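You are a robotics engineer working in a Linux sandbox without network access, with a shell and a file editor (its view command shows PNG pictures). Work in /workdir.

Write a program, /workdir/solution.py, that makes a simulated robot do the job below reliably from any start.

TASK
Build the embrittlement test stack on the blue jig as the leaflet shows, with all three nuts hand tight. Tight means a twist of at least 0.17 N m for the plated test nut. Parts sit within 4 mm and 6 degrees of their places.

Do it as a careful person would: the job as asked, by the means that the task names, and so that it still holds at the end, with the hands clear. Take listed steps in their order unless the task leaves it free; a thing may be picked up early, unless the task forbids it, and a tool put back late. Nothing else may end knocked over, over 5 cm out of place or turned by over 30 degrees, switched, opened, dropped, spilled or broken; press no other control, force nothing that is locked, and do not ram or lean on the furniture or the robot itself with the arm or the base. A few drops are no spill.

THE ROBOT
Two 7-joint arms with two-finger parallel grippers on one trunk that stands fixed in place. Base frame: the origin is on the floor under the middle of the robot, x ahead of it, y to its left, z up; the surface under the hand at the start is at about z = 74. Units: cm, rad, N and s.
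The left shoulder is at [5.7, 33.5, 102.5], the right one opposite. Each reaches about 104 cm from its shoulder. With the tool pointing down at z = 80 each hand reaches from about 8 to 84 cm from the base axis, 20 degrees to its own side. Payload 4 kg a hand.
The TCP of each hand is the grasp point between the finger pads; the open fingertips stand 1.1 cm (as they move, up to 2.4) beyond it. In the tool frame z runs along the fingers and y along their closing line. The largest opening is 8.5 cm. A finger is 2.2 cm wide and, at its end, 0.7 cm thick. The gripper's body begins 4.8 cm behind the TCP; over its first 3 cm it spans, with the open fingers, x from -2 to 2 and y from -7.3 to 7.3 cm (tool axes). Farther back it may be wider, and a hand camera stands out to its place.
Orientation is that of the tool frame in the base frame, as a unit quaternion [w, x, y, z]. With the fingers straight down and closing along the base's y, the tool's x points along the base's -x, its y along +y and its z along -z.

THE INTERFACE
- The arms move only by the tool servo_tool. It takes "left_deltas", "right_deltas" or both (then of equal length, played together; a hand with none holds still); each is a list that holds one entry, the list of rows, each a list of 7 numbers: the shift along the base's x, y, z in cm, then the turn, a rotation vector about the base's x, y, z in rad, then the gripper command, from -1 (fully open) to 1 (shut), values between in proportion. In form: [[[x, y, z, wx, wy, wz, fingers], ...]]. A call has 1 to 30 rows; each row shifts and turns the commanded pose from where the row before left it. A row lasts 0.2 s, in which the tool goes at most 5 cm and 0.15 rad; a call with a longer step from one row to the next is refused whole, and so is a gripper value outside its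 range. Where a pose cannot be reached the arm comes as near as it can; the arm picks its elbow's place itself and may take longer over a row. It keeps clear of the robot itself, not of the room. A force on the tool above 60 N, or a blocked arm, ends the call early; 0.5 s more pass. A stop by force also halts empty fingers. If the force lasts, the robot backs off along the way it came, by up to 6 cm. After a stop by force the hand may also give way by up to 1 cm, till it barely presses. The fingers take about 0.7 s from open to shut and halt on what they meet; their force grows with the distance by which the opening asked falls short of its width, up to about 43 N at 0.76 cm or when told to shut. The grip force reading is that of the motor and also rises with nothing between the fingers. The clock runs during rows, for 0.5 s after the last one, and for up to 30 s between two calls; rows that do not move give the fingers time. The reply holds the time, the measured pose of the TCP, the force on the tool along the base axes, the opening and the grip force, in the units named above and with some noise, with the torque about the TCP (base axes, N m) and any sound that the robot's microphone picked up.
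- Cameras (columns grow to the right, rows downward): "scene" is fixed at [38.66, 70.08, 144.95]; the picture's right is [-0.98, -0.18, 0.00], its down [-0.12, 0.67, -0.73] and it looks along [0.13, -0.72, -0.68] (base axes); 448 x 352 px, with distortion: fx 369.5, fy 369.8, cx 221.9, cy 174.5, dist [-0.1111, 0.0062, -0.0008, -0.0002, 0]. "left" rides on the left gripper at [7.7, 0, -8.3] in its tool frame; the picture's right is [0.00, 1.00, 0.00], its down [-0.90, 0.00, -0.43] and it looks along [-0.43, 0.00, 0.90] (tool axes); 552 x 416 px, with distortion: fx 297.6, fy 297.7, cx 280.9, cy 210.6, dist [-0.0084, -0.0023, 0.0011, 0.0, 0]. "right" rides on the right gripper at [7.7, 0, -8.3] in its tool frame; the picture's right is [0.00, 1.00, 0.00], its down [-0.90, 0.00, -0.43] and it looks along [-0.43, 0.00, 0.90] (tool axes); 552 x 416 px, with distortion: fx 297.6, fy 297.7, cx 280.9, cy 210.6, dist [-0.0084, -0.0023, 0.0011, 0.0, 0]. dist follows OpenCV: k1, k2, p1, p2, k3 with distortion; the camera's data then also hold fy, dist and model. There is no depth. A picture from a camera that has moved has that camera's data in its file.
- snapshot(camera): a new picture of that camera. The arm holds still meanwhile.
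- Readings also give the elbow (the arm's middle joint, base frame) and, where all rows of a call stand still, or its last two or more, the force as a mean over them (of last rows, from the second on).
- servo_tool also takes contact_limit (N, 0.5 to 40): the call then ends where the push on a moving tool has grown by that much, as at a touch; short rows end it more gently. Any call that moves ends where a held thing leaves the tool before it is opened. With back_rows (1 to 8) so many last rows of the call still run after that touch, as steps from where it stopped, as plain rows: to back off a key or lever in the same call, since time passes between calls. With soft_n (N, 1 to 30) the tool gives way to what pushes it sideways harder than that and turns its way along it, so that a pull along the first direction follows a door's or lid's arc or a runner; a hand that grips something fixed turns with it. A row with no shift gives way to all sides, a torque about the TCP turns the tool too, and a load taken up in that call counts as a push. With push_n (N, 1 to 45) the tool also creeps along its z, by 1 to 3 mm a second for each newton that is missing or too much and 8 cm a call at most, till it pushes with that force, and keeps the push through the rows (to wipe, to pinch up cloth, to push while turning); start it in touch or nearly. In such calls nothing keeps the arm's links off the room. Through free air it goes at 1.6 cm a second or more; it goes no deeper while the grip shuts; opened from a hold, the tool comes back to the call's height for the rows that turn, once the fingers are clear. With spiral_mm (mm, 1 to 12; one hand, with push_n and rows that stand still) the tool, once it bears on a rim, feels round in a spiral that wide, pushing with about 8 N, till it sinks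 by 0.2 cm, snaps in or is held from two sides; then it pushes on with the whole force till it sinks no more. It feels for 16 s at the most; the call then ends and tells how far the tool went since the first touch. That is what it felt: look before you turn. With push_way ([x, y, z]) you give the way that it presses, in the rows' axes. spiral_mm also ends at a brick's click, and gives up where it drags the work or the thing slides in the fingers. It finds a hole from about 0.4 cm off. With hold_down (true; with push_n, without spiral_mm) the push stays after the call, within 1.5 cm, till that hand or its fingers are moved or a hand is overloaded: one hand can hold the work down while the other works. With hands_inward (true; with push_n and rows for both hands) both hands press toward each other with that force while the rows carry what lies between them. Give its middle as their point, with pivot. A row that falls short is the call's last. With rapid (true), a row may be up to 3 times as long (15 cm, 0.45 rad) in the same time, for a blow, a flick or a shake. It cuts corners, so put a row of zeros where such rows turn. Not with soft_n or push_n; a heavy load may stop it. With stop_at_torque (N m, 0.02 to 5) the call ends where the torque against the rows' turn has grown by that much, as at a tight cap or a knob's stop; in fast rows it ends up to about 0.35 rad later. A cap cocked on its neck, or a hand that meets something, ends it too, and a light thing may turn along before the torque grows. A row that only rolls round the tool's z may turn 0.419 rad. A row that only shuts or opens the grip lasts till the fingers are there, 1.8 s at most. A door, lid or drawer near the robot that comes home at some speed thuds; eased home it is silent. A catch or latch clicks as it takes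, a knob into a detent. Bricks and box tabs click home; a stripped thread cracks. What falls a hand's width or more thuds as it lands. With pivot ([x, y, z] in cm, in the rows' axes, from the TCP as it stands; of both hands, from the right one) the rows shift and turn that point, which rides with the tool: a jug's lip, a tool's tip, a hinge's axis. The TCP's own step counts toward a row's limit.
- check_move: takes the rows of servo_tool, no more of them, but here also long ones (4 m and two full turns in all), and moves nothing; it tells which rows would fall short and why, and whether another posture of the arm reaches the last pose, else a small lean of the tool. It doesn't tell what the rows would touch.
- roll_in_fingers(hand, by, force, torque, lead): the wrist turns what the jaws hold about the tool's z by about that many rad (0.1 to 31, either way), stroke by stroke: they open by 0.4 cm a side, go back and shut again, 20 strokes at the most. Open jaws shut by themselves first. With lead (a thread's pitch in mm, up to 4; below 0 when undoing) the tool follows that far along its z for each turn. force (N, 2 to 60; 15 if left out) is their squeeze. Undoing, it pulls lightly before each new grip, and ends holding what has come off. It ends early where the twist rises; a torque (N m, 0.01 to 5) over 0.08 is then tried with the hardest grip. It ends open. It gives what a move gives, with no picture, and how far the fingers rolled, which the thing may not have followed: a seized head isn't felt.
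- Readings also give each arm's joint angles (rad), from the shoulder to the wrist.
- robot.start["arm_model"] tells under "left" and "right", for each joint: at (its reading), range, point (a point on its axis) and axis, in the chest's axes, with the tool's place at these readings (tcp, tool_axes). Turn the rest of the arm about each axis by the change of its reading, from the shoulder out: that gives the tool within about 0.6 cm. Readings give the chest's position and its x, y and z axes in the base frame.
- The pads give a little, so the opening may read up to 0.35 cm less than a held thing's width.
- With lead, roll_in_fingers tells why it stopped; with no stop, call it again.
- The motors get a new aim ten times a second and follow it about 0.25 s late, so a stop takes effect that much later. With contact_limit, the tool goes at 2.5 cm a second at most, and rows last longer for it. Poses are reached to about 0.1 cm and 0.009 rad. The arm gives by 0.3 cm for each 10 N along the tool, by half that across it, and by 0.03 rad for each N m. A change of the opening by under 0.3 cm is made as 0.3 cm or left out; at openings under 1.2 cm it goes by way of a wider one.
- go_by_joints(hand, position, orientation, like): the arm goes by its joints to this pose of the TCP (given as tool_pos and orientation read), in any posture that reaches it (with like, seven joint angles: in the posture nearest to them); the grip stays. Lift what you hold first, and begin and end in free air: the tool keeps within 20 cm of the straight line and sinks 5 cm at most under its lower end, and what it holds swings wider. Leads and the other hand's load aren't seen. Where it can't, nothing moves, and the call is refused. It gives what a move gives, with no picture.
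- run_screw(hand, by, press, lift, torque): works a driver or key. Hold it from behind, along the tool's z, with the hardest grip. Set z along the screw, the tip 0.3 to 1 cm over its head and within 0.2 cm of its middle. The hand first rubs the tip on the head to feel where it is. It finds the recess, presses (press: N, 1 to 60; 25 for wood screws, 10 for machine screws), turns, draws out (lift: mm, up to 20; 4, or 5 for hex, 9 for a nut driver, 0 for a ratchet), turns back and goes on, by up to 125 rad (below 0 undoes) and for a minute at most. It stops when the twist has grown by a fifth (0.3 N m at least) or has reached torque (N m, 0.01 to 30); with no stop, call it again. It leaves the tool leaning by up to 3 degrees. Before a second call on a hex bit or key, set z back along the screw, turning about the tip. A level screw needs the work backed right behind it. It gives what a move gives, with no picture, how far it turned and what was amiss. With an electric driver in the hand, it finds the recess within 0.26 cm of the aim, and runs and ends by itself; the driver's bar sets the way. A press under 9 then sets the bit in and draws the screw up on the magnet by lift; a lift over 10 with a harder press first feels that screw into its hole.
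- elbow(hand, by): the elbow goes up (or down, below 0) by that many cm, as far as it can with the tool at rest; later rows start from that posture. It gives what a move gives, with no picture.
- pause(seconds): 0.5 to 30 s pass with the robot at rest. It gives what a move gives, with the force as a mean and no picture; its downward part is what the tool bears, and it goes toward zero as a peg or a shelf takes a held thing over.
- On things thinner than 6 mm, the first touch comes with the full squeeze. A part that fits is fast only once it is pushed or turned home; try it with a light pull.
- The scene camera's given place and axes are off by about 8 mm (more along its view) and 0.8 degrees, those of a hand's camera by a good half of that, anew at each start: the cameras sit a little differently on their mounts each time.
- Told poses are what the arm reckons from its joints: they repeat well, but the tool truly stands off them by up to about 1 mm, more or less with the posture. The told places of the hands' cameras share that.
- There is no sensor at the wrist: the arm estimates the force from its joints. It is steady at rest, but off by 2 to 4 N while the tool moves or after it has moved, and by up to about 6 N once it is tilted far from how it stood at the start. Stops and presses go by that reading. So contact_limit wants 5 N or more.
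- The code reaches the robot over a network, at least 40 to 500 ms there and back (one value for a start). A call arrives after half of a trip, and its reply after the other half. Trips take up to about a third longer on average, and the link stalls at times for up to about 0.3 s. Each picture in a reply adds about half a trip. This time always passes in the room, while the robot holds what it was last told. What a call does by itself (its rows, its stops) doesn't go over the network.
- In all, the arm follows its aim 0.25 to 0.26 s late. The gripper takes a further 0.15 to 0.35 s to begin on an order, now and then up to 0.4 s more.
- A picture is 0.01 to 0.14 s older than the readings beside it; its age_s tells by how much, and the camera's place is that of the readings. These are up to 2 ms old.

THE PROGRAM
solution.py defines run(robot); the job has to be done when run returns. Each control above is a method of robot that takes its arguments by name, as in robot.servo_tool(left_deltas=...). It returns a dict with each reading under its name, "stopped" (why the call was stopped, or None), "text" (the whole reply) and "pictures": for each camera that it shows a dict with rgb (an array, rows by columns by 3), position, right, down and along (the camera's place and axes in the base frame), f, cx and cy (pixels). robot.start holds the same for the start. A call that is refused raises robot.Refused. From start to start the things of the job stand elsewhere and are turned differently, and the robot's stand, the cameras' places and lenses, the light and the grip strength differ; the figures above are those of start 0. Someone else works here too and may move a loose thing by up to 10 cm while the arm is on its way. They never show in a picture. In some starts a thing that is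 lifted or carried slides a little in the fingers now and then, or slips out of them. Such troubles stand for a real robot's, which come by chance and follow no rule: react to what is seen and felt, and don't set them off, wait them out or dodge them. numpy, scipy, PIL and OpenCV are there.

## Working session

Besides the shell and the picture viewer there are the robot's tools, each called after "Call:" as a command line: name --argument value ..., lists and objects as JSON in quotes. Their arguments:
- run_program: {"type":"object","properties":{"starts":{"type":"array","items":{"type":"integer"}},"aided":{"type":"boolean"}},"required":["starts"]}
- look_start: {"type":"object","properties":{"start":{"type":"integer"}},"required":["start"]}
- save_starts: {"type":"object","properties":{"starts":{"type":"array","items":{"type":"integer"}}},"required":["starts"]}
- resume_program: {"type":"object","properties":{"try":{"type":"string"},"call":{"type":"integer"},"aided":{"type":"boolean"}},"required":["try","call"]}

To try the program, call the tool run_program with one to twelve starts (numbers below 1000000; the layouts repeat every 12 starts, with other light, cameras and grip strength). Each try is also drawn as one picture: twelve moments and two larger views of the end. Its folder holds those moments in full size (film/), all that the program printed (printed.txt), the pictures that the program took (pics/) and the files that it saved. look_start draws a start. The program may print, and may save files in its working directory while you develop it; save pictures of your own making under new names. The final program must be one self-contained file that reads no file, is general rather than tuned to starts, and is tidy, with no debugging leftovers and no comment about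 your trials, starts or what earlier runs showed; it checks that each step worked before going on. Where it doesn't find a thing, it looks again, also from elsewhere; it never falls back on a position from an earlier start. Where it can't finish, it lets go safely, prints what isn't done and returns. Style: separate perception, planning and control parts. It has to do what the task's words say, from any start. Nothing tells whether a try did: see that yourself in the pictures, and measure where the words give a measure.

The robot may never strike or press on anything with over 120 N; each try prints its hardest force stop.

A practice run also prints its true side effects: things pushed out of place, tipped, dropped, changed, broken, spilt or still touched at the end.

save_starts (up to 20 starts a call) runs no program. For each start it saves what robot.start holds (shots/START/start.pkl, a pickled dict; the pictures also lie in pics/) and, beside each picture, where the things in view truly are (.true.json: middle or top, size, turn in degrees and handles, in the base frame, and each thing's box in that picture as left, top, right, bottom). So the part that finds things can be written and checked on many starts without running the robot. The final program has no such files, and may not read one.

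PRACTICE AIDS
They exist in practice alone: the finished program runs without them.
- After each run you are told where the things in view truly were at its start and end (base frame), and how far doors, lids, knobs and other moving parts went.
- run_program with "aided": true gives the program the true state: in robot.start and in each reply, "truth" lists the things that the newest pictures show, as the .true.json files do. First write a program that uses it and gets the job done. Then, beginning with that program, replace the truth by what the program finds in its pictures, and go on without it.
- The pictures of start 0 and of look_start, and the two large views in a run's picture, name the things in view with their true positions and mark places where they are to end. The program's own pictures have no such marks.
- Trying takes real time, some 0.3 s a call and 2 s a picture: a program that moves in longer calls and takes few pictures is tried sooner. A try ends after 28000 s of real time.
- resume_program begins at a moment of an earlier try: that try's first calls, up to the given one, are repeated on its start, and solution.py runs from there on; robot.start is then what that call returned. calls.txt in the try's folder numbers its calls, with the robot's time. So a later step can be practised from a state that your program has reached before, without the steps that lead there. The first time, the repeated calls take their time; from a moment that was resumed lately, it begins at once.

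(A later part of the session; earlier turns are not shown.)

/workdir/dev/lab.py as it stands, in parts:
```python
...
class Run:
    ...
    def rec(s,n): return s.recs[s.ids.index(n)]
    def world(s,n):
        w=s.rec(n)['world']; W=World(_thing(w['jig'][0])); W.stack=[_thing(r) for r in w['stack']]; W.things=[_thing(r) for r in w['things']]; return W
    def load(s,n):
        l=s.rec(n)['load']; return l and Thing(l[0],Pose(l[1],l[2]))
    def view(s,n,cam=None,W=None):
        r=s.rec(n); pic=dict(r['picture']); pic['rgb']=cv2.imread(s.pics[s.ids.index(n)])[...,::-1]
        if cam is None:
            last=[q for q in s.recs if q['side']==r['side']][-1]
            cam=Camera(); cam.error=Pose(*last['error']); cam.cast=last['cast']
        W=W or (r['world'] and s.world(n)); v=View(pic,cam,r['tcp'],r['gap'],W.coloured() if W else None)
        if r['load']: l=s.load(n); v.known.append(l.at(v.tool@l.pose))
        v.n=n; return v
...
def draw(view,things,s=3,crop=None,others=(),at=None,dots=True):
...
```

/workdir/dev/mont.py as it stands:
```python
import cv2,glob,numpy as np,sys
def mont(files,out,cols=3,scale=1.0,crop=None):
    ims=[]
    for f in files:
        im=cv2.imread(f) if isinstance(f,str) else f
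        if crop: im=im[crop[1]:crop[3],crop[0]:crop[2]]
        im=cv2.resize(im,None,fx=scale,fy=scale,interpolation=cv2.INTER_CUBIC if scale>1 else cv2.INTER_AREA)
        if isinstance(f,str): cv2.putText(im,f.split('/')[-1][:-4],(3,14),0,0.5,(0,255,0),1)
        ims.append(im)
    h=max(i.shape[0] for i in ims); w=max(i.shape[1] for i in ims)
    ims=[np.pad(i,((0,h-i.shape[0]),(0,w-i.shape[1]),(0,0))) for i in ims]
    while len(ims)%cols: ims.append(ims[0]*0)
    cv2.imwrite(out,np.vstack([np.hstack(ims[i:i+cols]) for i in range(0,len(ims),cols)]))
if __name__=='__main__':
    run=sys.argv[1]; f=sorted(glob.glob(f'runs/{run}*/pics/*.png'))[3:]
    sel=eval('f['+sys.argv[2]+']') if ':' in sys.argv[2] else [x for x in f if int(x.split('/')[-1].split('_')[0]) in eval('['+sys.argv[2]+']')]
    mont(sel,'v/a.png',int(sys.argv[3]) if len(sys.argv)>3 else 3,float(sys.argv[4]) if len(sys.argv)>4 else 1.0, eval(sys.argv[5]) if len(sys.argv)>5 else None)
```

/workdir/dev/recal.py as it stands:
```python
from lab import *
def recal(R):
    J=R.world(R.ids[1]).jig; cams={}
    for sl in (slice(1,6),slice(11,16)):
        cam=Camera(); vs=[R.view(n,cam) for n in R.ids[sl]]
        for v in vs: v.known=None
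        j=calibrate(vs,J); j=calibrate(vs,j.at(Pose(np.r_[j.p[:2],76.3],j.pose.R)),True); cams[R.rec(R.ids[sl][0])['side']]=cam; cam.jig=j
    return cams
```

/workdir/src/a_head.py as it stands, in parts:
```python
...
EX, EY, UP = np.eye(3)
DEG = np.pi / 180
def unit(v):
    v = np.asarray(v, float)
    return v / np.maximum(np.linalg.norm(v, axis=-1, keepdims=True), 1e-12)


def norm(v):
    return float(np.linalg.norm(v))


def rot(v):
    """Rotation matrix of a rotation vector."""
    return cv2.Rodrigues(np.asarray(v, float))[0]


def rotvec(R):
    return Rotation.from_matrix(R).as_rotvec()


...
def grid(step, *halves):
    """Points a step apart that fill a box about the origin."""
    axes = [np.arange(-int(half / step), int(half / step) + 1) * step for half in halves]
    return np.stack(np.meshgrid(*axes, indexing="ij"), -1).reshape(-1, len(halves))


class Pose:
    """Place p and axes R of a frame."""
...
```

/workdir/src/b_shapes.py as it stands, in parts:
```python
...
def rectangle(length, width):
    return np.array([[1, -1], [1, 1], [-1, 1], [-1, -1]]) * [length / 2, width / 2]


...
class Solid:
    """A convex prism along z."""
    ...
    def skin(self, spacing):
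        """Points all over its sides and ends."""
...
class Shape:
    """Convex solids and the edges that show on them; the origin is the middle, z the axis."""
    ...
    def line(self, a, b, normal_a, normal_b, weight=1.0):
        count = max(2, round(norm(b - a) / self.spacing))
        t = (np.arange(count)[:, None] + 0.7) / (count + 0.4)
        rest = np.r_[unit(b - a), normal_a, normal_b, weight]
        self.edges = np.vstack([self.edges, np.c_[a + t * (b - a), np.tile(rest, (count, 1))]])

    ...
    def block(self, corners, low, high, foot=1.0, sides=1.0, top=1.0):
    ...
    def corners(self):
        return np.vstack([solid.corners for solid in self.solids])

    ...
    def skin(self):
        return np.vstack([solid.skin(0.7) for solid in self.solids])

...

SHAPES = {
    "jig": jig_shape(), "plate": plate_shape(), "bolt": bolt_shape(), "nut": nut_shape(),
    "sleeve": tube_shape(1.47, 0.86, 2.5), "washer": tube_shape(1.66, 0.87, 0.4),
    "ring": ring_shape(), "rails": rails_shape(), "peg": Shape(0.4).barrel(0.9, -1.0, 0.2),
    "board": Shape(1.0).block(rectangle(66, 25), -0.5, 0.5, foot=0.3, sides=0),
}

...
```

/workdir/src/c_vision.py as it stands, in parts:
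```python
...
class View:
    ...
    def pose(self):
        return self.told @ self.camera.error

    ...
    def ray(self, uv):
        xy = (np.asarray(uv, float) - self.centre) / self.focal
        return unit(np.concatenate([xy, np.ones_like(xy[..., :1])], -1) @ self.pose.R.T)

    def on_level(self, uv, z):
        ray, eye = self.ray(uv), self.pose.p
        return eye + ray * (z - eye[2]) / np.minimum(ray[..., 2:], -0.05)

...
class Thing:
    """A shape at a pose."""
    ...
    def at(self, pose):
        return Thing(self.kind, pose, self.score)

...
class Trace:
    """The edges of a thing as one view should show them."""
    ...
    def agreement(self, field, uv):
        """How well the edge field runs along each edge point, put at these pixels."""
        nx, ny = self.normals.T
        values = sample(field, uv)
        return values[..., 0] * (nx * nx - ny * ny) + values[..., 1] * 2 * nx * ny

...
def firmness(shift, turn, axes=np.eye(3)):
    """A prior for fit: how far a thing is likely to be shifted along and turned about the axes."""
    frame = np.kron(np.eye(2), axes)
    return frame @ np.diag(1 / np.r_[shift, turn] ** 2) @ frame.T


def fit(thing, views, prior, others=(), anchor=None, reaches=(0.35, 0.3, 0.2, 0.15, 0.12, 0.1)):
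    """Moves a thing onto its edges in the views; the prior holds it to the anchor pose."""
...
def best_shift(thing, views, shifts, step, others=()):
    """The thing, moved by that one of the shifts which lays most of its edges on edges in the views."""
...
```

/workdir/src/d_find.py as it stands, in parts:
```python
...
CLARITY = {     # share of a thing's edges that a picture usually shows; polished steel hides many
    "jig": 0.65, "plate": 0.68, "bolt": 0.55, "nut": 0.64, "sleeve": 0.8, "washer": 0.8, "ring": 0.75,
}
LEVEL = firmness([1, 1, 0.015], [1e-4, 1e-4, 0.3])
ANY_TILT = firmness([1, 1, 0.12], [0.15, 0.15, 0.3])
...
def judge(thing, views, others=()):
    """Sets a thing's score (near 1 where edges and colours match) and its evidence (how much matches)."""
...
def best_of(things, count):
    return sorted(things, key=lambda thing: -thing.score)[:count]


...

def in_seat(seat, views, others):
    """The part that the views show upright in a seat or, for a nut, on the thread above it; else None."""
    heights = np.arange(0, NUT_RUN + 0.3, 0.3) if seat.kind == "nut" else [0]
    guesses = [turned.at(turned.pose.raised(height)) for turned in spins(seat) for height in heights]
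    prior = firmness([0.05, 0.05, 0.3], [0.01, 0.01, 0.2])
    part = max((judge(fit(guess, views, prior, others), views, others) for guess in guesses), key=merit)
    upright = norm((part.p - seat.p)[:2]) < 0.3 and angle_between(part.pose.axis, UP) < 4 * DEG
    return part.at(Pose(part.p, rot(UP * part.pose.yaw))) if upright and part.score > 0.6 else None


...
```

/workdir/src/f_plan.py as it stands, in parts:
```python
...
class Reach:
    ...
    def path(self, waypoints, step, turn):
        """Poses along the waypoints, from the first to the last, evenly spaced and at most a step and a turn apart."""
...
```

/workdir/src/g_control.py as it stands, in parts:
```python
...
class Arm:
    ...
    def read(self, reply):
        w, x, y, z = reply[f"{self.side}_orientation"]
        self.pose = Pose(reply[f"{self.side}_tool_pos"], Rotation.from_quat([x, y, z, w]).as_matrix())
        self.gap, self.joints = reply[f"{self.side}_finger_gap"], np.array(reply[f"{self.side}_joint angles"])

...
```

View /workdir/v/a.png

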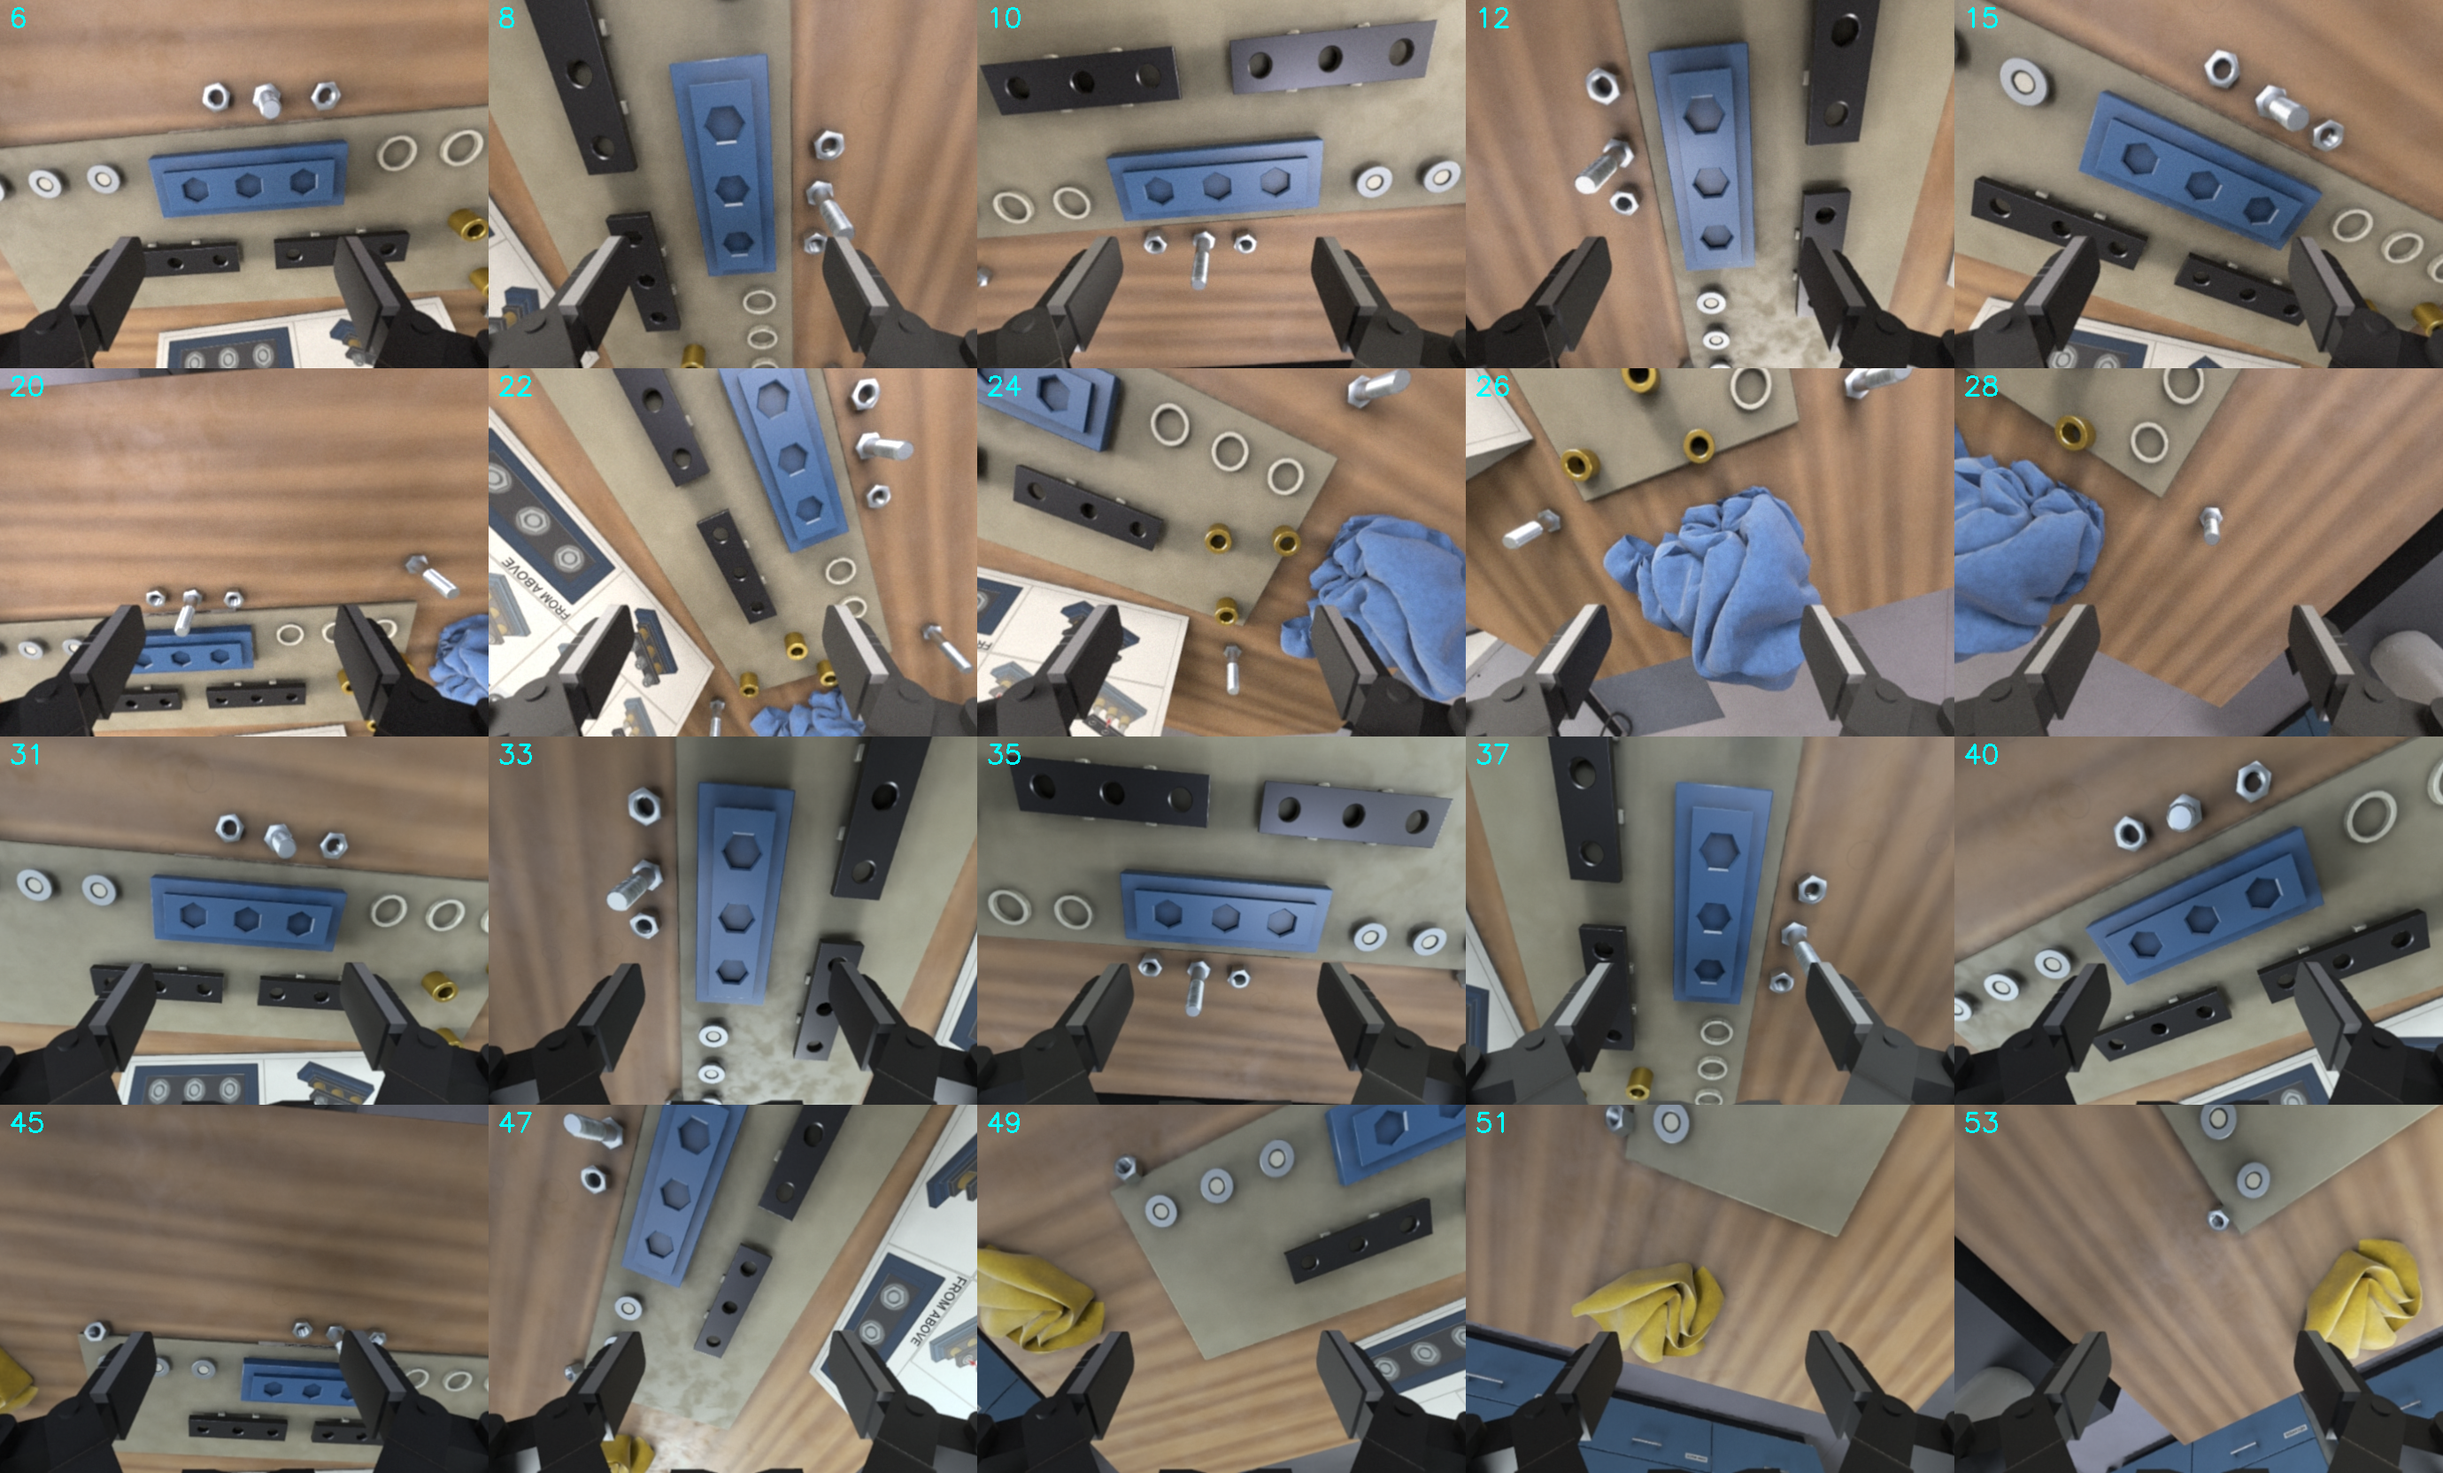

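```bash
cd /workdir && cat > dev/t24.py <<'E'
from lab import *
R=Run('013_start15')
def tri(obs):
    A=np.zeros((3,3));b=np.zeros(3)
    for n,uv in obs:
        v=R.view(n); d=v.ray(uv); P=np.eye(3)-np.outer(d,d); A+=P; b+=P@v.pose.p
    return np.linalg.solve(A,b)
a=tri([(24,(236,280)),(22,(254,340)),(26,(75,68)),(157,(356,238)),(159,(319,294))]); b=tri([(47,(362,303)),(31,(134,357)),(6,(180,378))])
print(a,b,norm(a-b),(a+b)/2)
v=R.view(157); print('base back',v.on_level([344,49],74.3),v.on_level([356,238],74.3)); v=R.view(159); print(v.on_level([274,44],74.3))
for n,uv in ((157,(551,27)),(159,(352,0)),(24,(206,415))):
    v=R.view(n); d=v.ray(uv); t=(a[1]-v.pose.p[1])/d[1]; p=v.pose.p+t*d; print(n,p,np.degrees(np.arctan2(p[0]-a[0],p[2]-a[2])))
# scene cameras: corners
import json
def scene(s,px):
    pic=pickle.load(open(f'/workdir/shots/{s}/start.pkl','rb'))['pictures']['scene']
    K=np.array([[pic['f'],0,pic['cx']],[0,pic['fy'],pic['cy']],[0,0,1]]); Rm=np.array([pic[k] for k in('right','down','along')])
    xy=cv2.undistortPoints(np.array(px,float).reshape(-1,1,2),K,np.array(pic['dist'],float))[:,0]
    return np.array(pic['position']),unit(np.c_[xy,np.ones(len(xy))]@Rm)
k=2688/2519/1.5
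for s,o,px in ((4,(0,495),[(402,551),(581,627),(330,697),(487,803)]),(10,(1260,990),[(1729,1066),(1857,1195),(1653,1169),(1733,1311)]),(6,(1260,495),[(1715,609),(1845,693),(1655,716),(1762,808)]),(0,(0,0),[(3,181),(135,65),(128,302),(211,169)])):
    e,d=scene(s,(np.array(px)-o)*k)
    lo=e+d[2:]*(74.3-e[2])/d[2:,2:]; print(s,lo,norm(lo[0]-lo[1]))
    al=unit(lo[0]-lo[1])
    for i in (0,1):
        p=e+d[i]*((lo[i]-e)@al)/(d[i]@al); print('   top',p-lo[i])
E
cd dev && python3 t24.py
```

```text
[75.52 24.94 74.68] [ 80.97 -17.35  73.71] 42.644629674625186 [78.25  3.79 74.19]
base back [94.7  27.25 74.3 ] [75.71 24.92 74.3 ]
[94.81 27.3  74.3 ]
157 [89.59 24.94 95.48] 34.053867386654474
159 [88.97 24.94 87.63] 46.07645210303571
24 [75.89 24.94 90.7 ] 1.290621723211104
4 [[ 80.36  13.91  74.3 ]
 [ 82.29 -26.75  74.3 ]] 40.70271830061831
   top [17.21  0.82 26.86]
   top [15.02  0.71 26.58]
10 [[ 86.83  17.52  74.3 ]
 [ 84.08 -26.23  74.3 ]] 43.83772069895373
   top [14.7  -0.92 26.3 ]
   top [15.58 -0.98 26.68]
6 [[ 78.27  19.95  74.3 ]
 [ 81.85 -19.71  74.3 ]] 39.824713604235626
   top [15.64  1.41 27.  ]
   top [17.36  1.57 24.55]
0 [[ 82.72  16.09  74.3 ]
 [ 81.39 -26.95  74.3 ]] 43.06049222046684
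   top [15.79 -0.49 24.72]
   top [14.23 -0.44 25.13]
```

```bash
cd /workdir && python3 - <<'E'
p='src/b_shapes.py'; s=open(p).read()
s=s.replace('''SHAPES = {
''','''def leaflet_shape():
    """The sloping card and its stand; x points backward, y up and z along its width."""
    profile = np.array([[-7.5, -13.0], [11.5, -13.0], [7.5, 13.0]])
    shape = Shape(1.2)
    shape.solids.append(Solid(profile, -21, 21))
    front = shape.solids[0].side_normals[2]
    card = shape.corners[[0, 2, 5, 3]]
    for a, b in zip(card, np.roll(card, -1, 0)):
        shape.line(a, b, front, front)
    shape.core = card * 0.96
    return shape


SHAPES = {
''')
s=s.replace('''    "board": Shape(1.0).block(rectangle(66, 25), -0.5, 0.5, foot=0.3, sides=0),
''','''    "board": Shape(1.0).block(rectangle(66, 25), -0.5, 0.5, foot=0.3, sides=0), "leaflet": leaflet_shape(),
''')
s=s.replace("solid.skin(0.7) for solid","solid.skin(max(self.spacing, 0.7)) for solid")
open(p,'w').write(s)
p='src/d_find.py'; s=open(p).read()
s=s.replace('''def in_seat(''','''def find_leaflet(guess, views):
    """The leaflet's stand, which is within a hand's width and some degrees of the guess."""
    turned = [guess.at(guess.pose.turned(rot(UP * angle * DEG))) for angle in range(-16, 17, 2)]
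    guesses = best_of([best_shift(leaflet, views, grid(0.7, 9, 12, 0), 0.7) for leaflet in turned], 1)
    return fit(guesses[0], views, firmness([1, 1, 0.01], [1e-4, 1e-4, 0.1]), reaches=(0.7, 0.5, 0.3))


def in_seat(''')
open(p,'w').write(s)
E
cat > dev/t25.py <<'E'
from lab import *
import time
from recal import recal
ims=[]
for name in sorted(os.path.basename(p) for p in glob.glob('/workdir/runs/01[123]_*')):
    R=Run(name); cams=recal(R); W=R.world(R.ids[min(21,len(R.ids)-1)])
    vs=[R.view(n,cams[R.rec(n)['side']],W) for n in R.ids[1:21]]
    g=Thing('leaflet',W.board.pose@Pose([0,15.5+7.5,-0.5+13.2],rot(UP*np.pi/2)@rot(EX*np.pi/2)))
    t0=time.time(); L=find_leaflet(g,vs); dt=time.time()-t0
    trs=[Trace(v,L) for v in vs]; sc=sum(t.weights@t.agreement(t.view.edge_field,t.uv) for t in trs if len(t.uv))/sum(t.weights.sum() for t in trs)
    print(name,L.p-g.p,rotvec(L.pose.R@g.pose.R.T)/DEG,'%.0f %.2f %.1fs'%(L.score,sc,dt))
    ims+=[draw(vs[i],[L],1) for i in (6,16)]
mont(ims,'/workdir/v/a.png',6)
E
cd dev && python3 t25.py
```

```text
011_start4 [-8.45  4.75 -0.  ] [  0.    -0.   -16.34] 55 0.09 5.2s
012_start12 [0.84 5.92 0.01] [-0.    0.   -2.11] 230 0.38 3.9s
012_start13 [-8.64  4.76  0.  ] [  0.     0.   -11.48] 31 0.12 3.4s
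012_start15 [-1.63  7.63  0.  ] [-0.   0.  -3.7] -112 0.31 3.0s
012_start17 [ 1.44 -1.82  0.01] [-0.    0.   -4.96] -65 0.78 3.0s
012_start21 [-0.11 -5.1   0.02] [ 0.   0.  -0.5] 264 0.73 3.0s
012_start22 [ 3.14 -0.55  0.01] [-0.    0.   -1.71] -47 0.75 3.1s
013_start12 [0.16 2.79 0.01] [-0.    0.   -2.17] 145 0.72 3.5s
013_start14 [0.35 1.18 0.02] [0.   0.   3.69] -81 0.75 3.3s
013_start15 [-1.68  7.66  0.  ] [-0.    0.   -3.47] -125 0.33 4.6s
013_start17 [ 2.01 -2.57  0.01] [-0.    0.   -5.04] -89 0.78 5.3s
013_start19 [ 0.18 -4.08  0.02] [0.   0.   2.31] 119 0.77 4.9s
013_start22 [ 3.13 -0.5   0.01] [-0.    0.   -1.59] -51 0.77 2.9s
```

View /workdir/v/a.png

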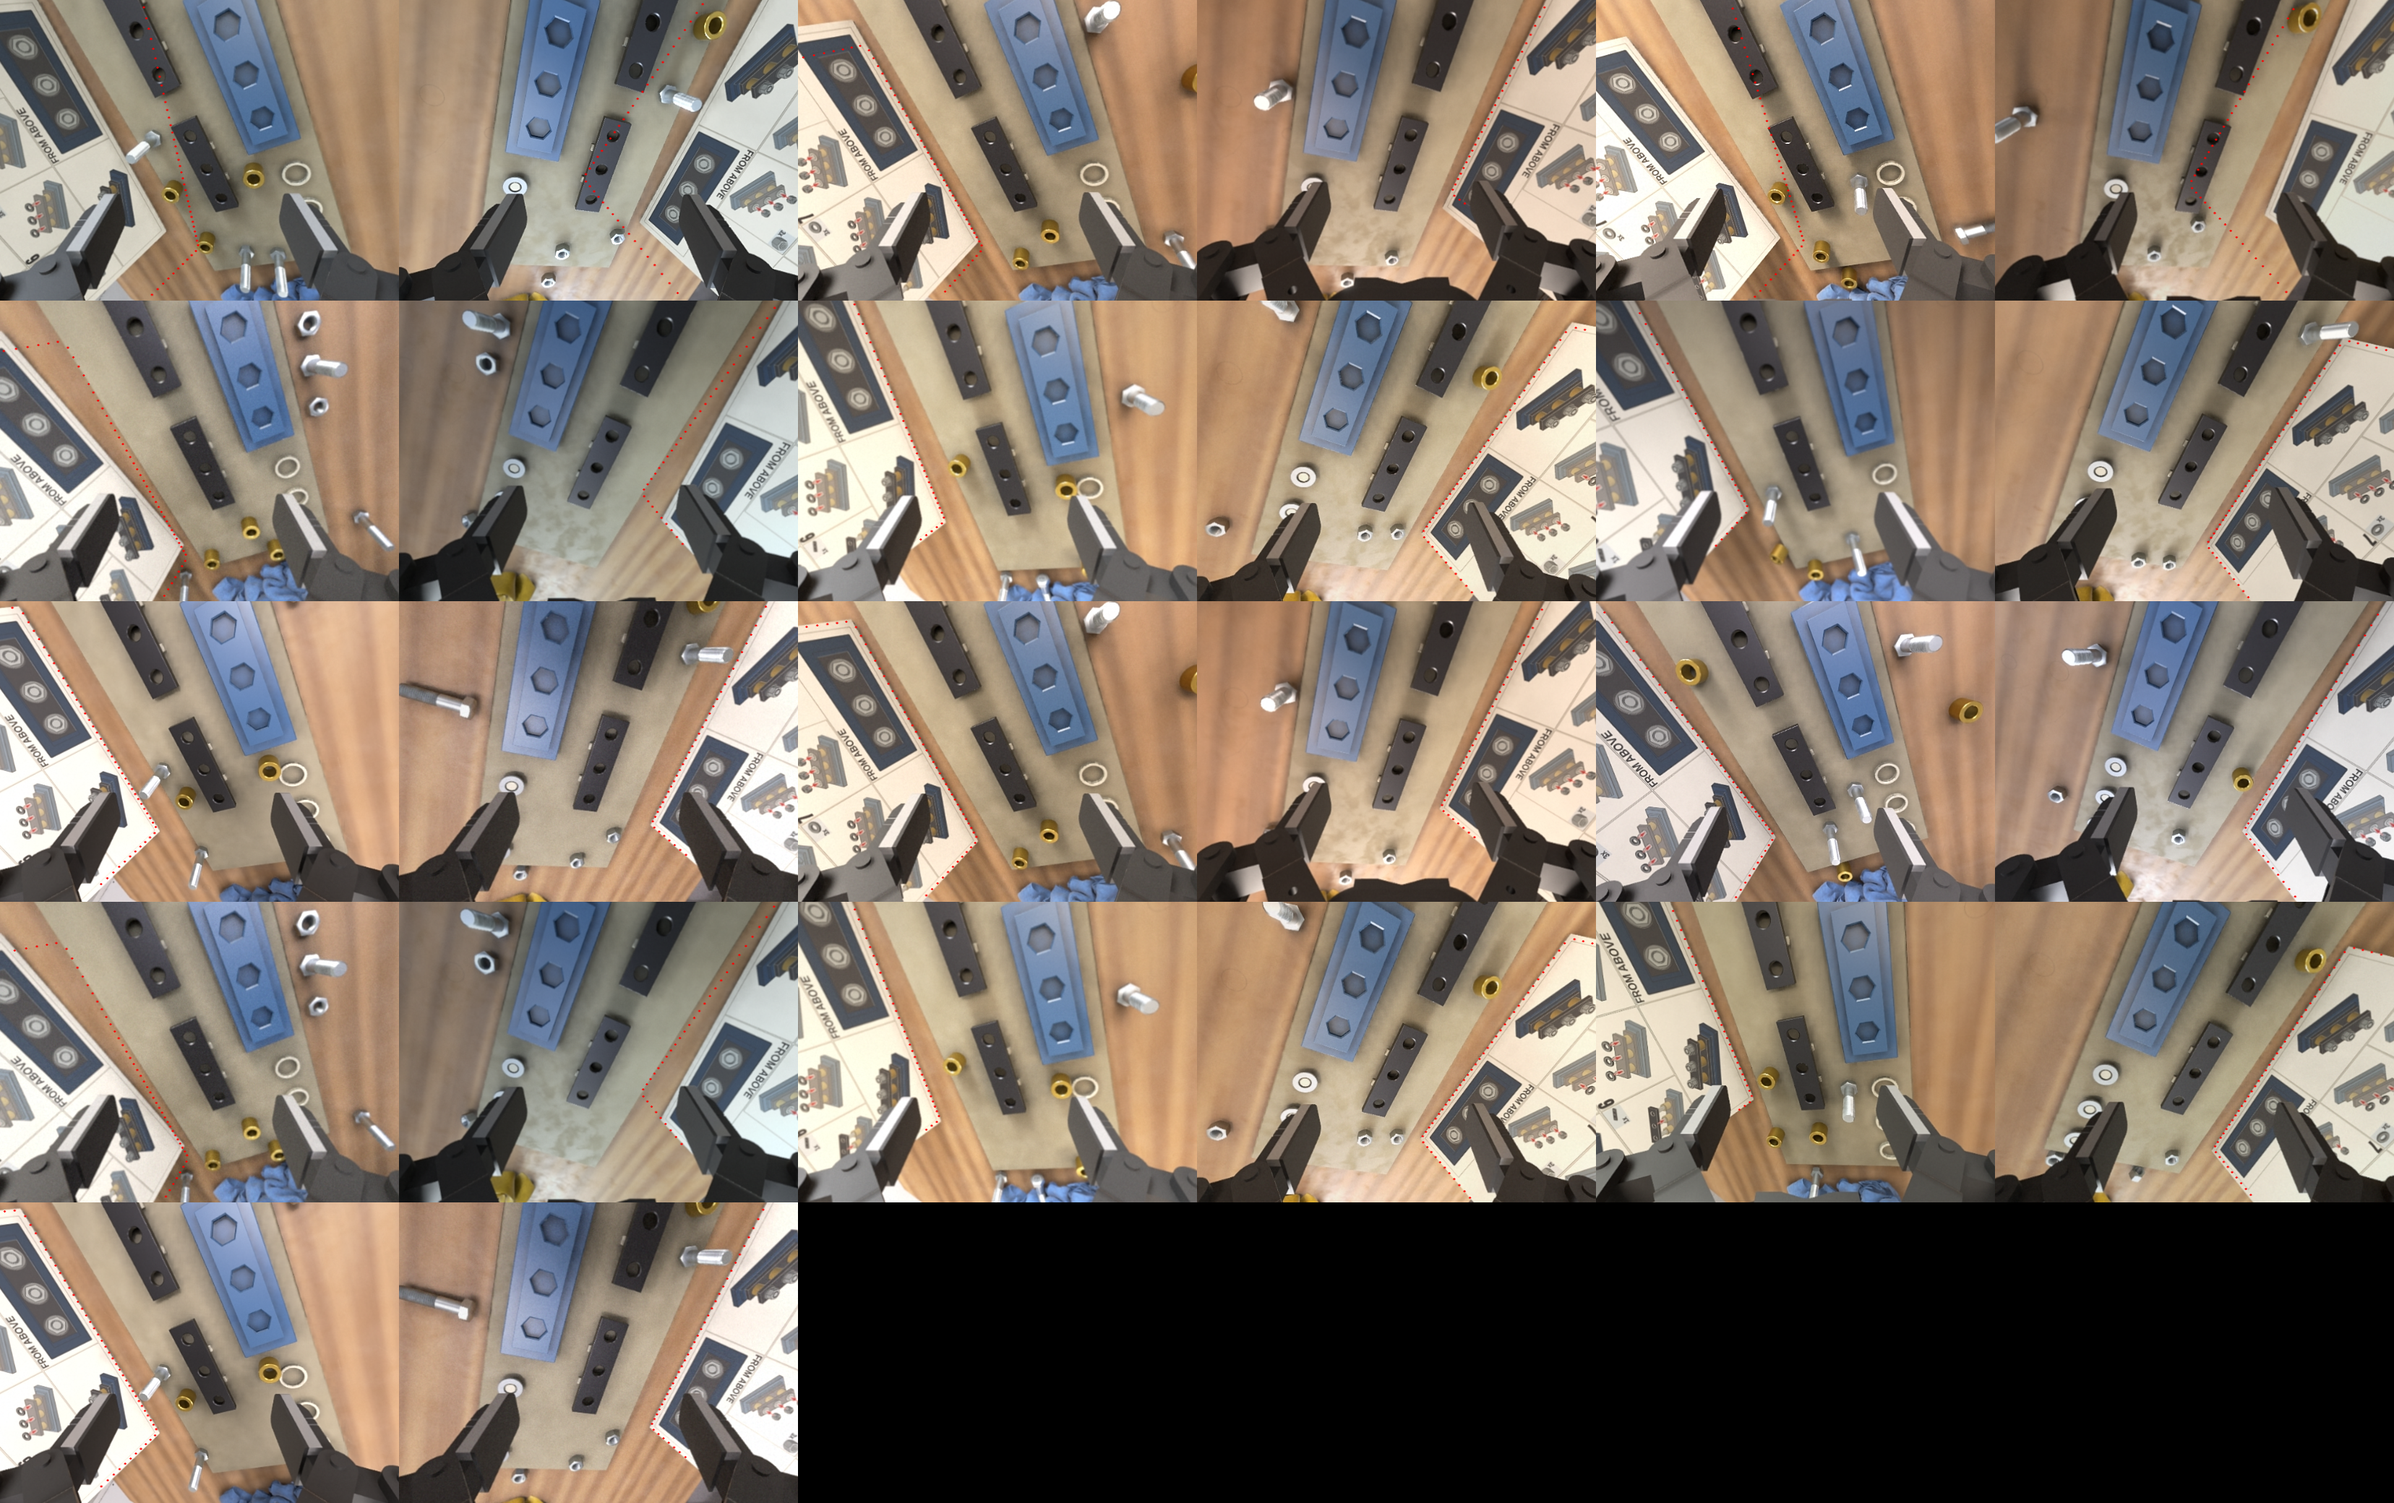

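```bash
cd /workdir && python3 - <<'E'
p='src/b_shapes.py'; s=open(p).read()
s=s.replace("    shape.core = card * 0.96\n","    shape.core = np.array([[7.5 * up, 13 * up, along] for up, along in grid(0.16, 1, 1) * [1, 21]])\n")
open(p,'w').write(s)
p='src/d_find.py'; s=open(p).read()
old=s[s.index("    guesses = best_of([best_shift(leaflet"):s.index("def in_seat(")]
s=s.replace(old,'''    prior = firmness([1, 1, 0.01], [1e-4, 1e-4, 0.1])
    fits = [fit(best_shift(leaflet, views, grid(0.7, 7, 12, 0), 0.7), views, prior, reaches=(0.7, 0.4)) for leaflet in turned]
    return max((judge(leaflet, views) for leaflet in fits), key=lambda leaflet: leaflet.score)


''').replace("range(-16, 17, 2)","range(-15, 16, 3)").replace('"ring": 0.75,\n','"ring": 0.75,\n    "leaflet": 0.75,\n')
open(p,'w').write(s)
E
sed -i "s/'%.0f %.2f %.1fs'/'%.2f %.2f %.1fs'/; s/ims+=.*/ims+=[draw(vs[i],[L],1) for i in (6,)]/; s/,6)$/,5)/" dev/t25.py; cd dev && python3 t25.py
```

```text
011_start4 [ 1.04 -0.34  0.01] [ 0.    0.   -3.78] 1.01 0.73 2.8s
012_start12 [0.62 3.23 0.01] [ 0.   0.  -1.4] 0.73 0.50 2.7s
012_start13 [2.52 3.58 0.01] [0.   0.   6.72] 0.93 0.63 3.4s
012_start15 [0.95 6.64 0.02] [0.  0.  6.3] 0.96 0.71 2.8s
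012_start17 [ 1.44 -1.84  0.01] [-0.    0.   -4.96] 1.03 0.78 3.3s
012_start21 [-0.08 -5.38  0.02] [ 0.    0.   -0.33] 0.91 0.69 3.3s
012_start22 [ 3.09 -0.46  0.01] [-0.    0.   -1.45] 1.04 0.76 2.9s
013_start12 [0.14 2.77 0.02] [-0.    0.   -2.19] 0.96 0.72 3.5s
013_start14 [0.34 1.18 0.03] [-0.    0.    3.68] 0.99 0.75 2.9s
013_start15 [1.08 5.2  0.02] [0.   0.   6.26] 1.12 0.82 4.5s
013_start17 [ 2.02 -2.6   0.01] [-0.    0.   -5.04] 1.02 0.78 4.9s
013_start19 [ 0.17 -4.12  0.02] [0.   0.   2.34] 1.03 0.77 3.1s
013_start22 [ 3.12 -0.46  0.01] [-0.   0.  -1.5] 1.04 0.78 3.0s
```

View /workdir/v/a.png

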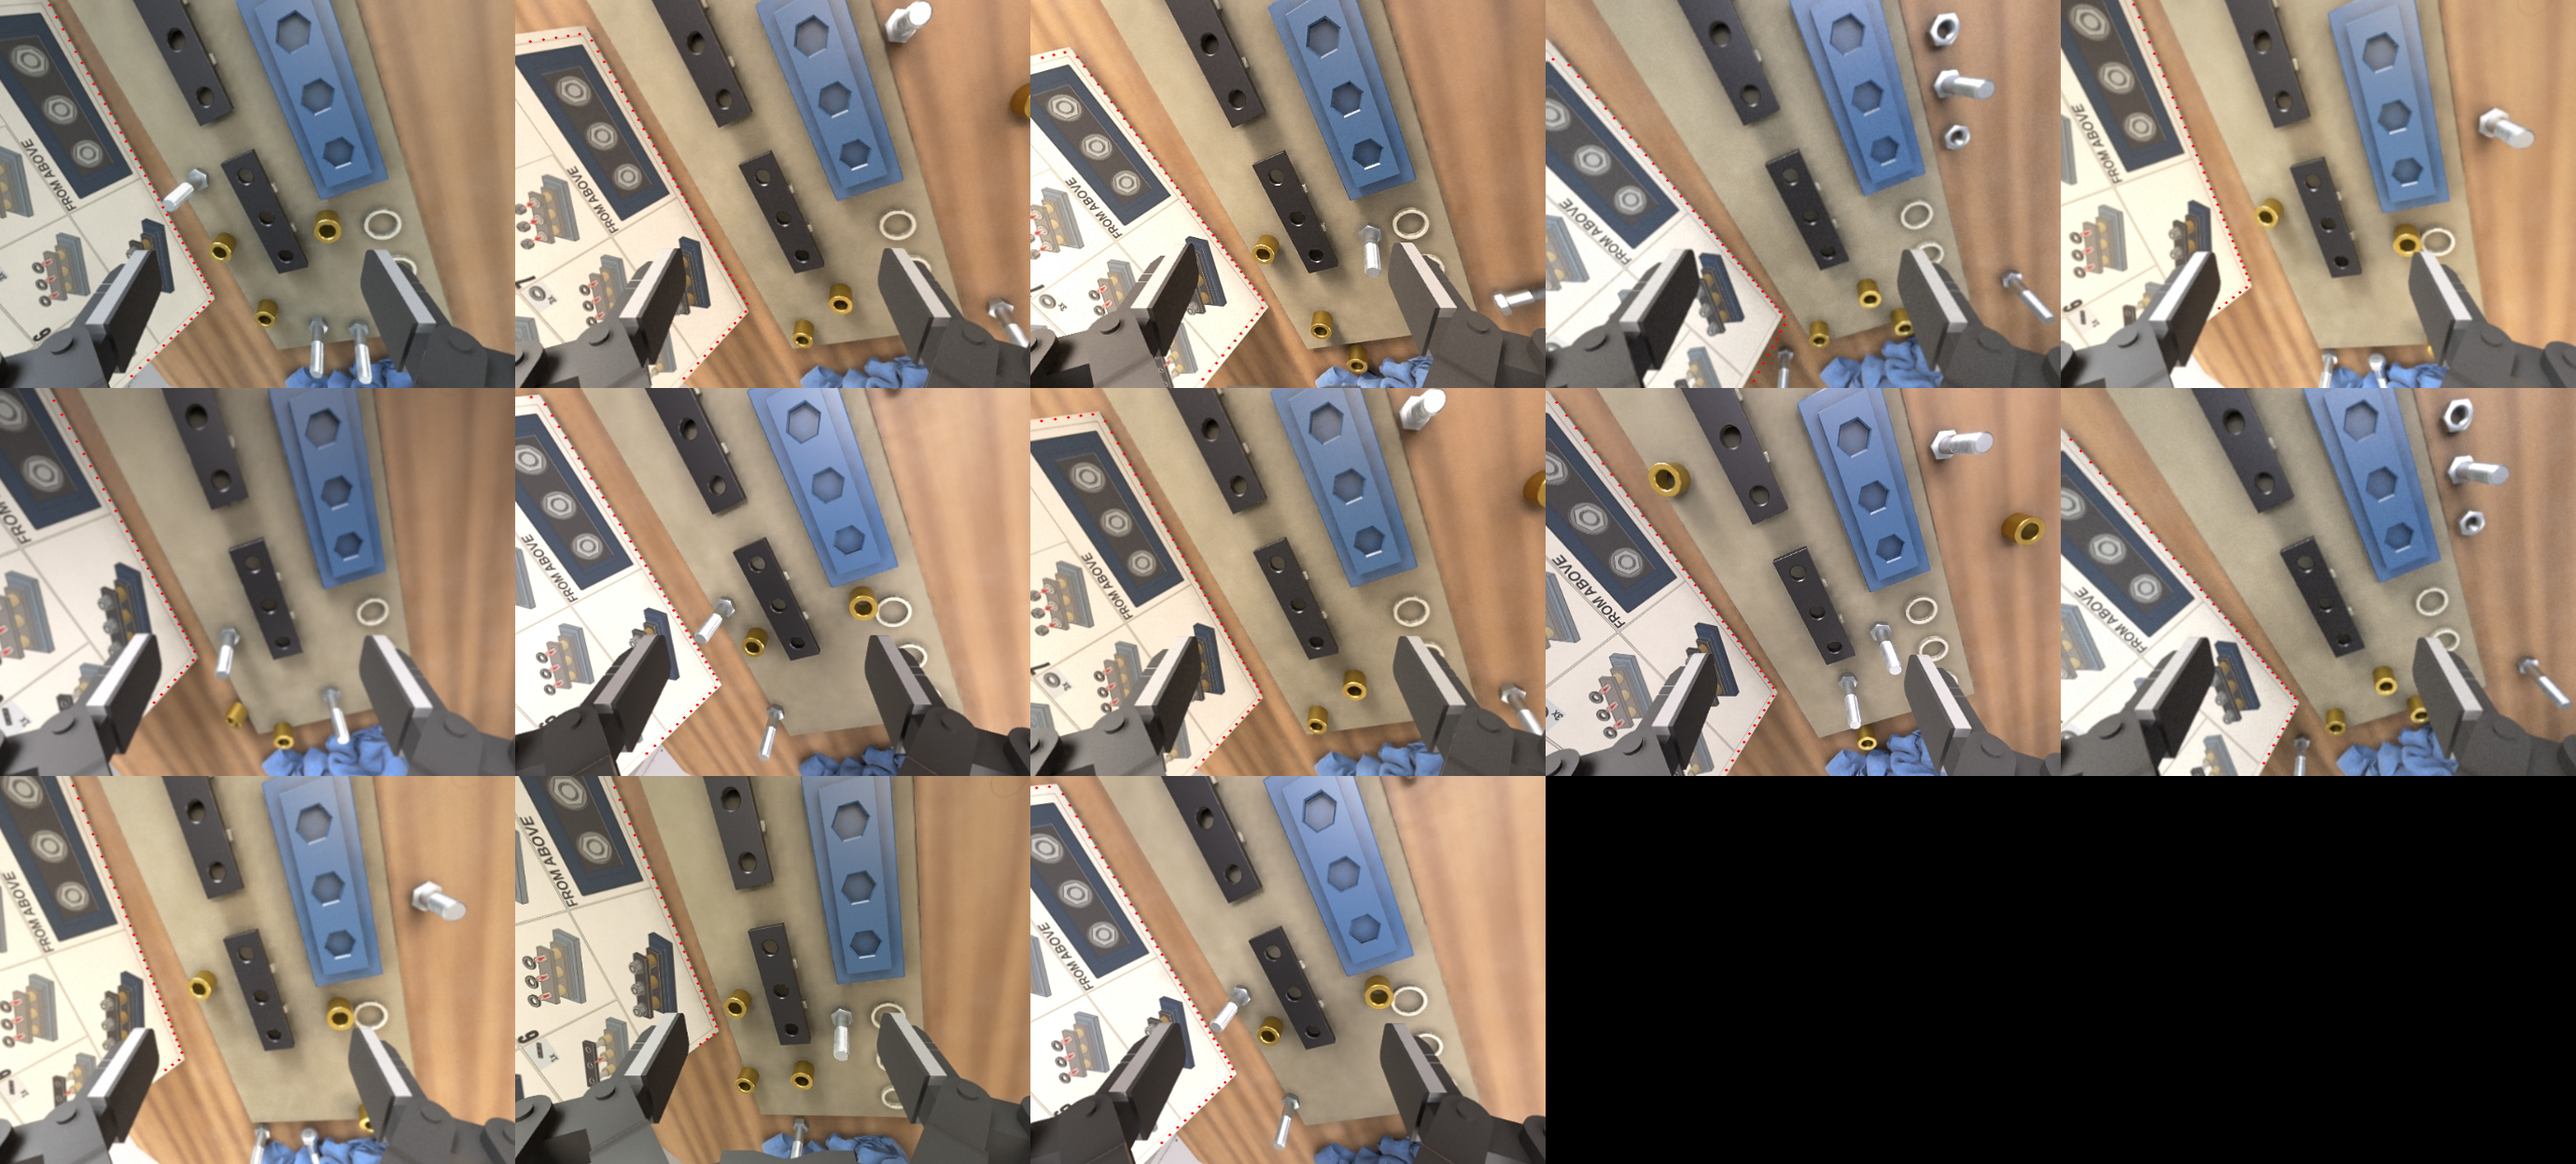

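```bash
cd /workdir && cat > dev/t26.py <<'E'
from lab import *
from recal import recal
data=[]
for name in ('013_start15','013_start17','013_start22','013_start14','011_start4'):
    R=Run(name); cams=recal(R); W=R.world(R.ids[21])
    vs=[R.view(n,cams[R.rec(n)['side']],W) for n in R.ids[1:21]]
    g=Thing('leaflet',W.board.pose@Pose([0,15.5+7.5,-0.5+13.2],rot(UP*np.pi/2)@rot(EX*np.pi/2)))
    data.append((vs,find_leaflet(g,vs)))
def mk(w,b,dz):
    profile = np.array([[-7.5, -13.0+dz], [11.5, -13.0+dz], [-7.5+b, 13.0+dz]])
    shape = Shape(0.6); shape.solids.append(Solid(profile, -w/2, w/2)); front = shape.solids[0].side_normals[2]
    card = shape.corners[[0, 2, 5, 3]]
    for a, b in zip(card, np.roll(card, -1, 0)): shape.line(a, b, front, front)
    shape.core=SHAPES['leaflet'].core; return shape
res=[]
for w in (42,42.5,43,43.5):
  for b in (14,15,16):
    for dz in (0,.3,.6):
        SHAPES['leaflet']=mk(w,b,dz)
        res.append((np.mean([judge(fit(L,vs,firmness([1,1,.001],[1e-4,1e-4,.1]),reaches=(.8,.5,.3)),vs).score for vs,L in data]),w,b,dz))
for r in sorted(res)[::-1][:8]: print(r)
E
cd dev && python3 t26.py
```

```text
(np.float64(1.177700507308574), 42, 15, 0.3)
(np.float64(1.1648835542687048), 42, 14, 0.3)
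(np.float64(1.1536455292989174), 42, 16, 0.3)
(np.float64(1.1077185830790661), 42.5, 16, 0.3)
(np.float64(1.0865956995120027), 42, 16, 0.6)
(np.float64(1.0812818818347534), 42.5, 15, 0.3)
(np.float64(1.0806238673135704), 42, 14, 0)
(np.float64(1.0676159560105751), 42.5, 15, 0)
```

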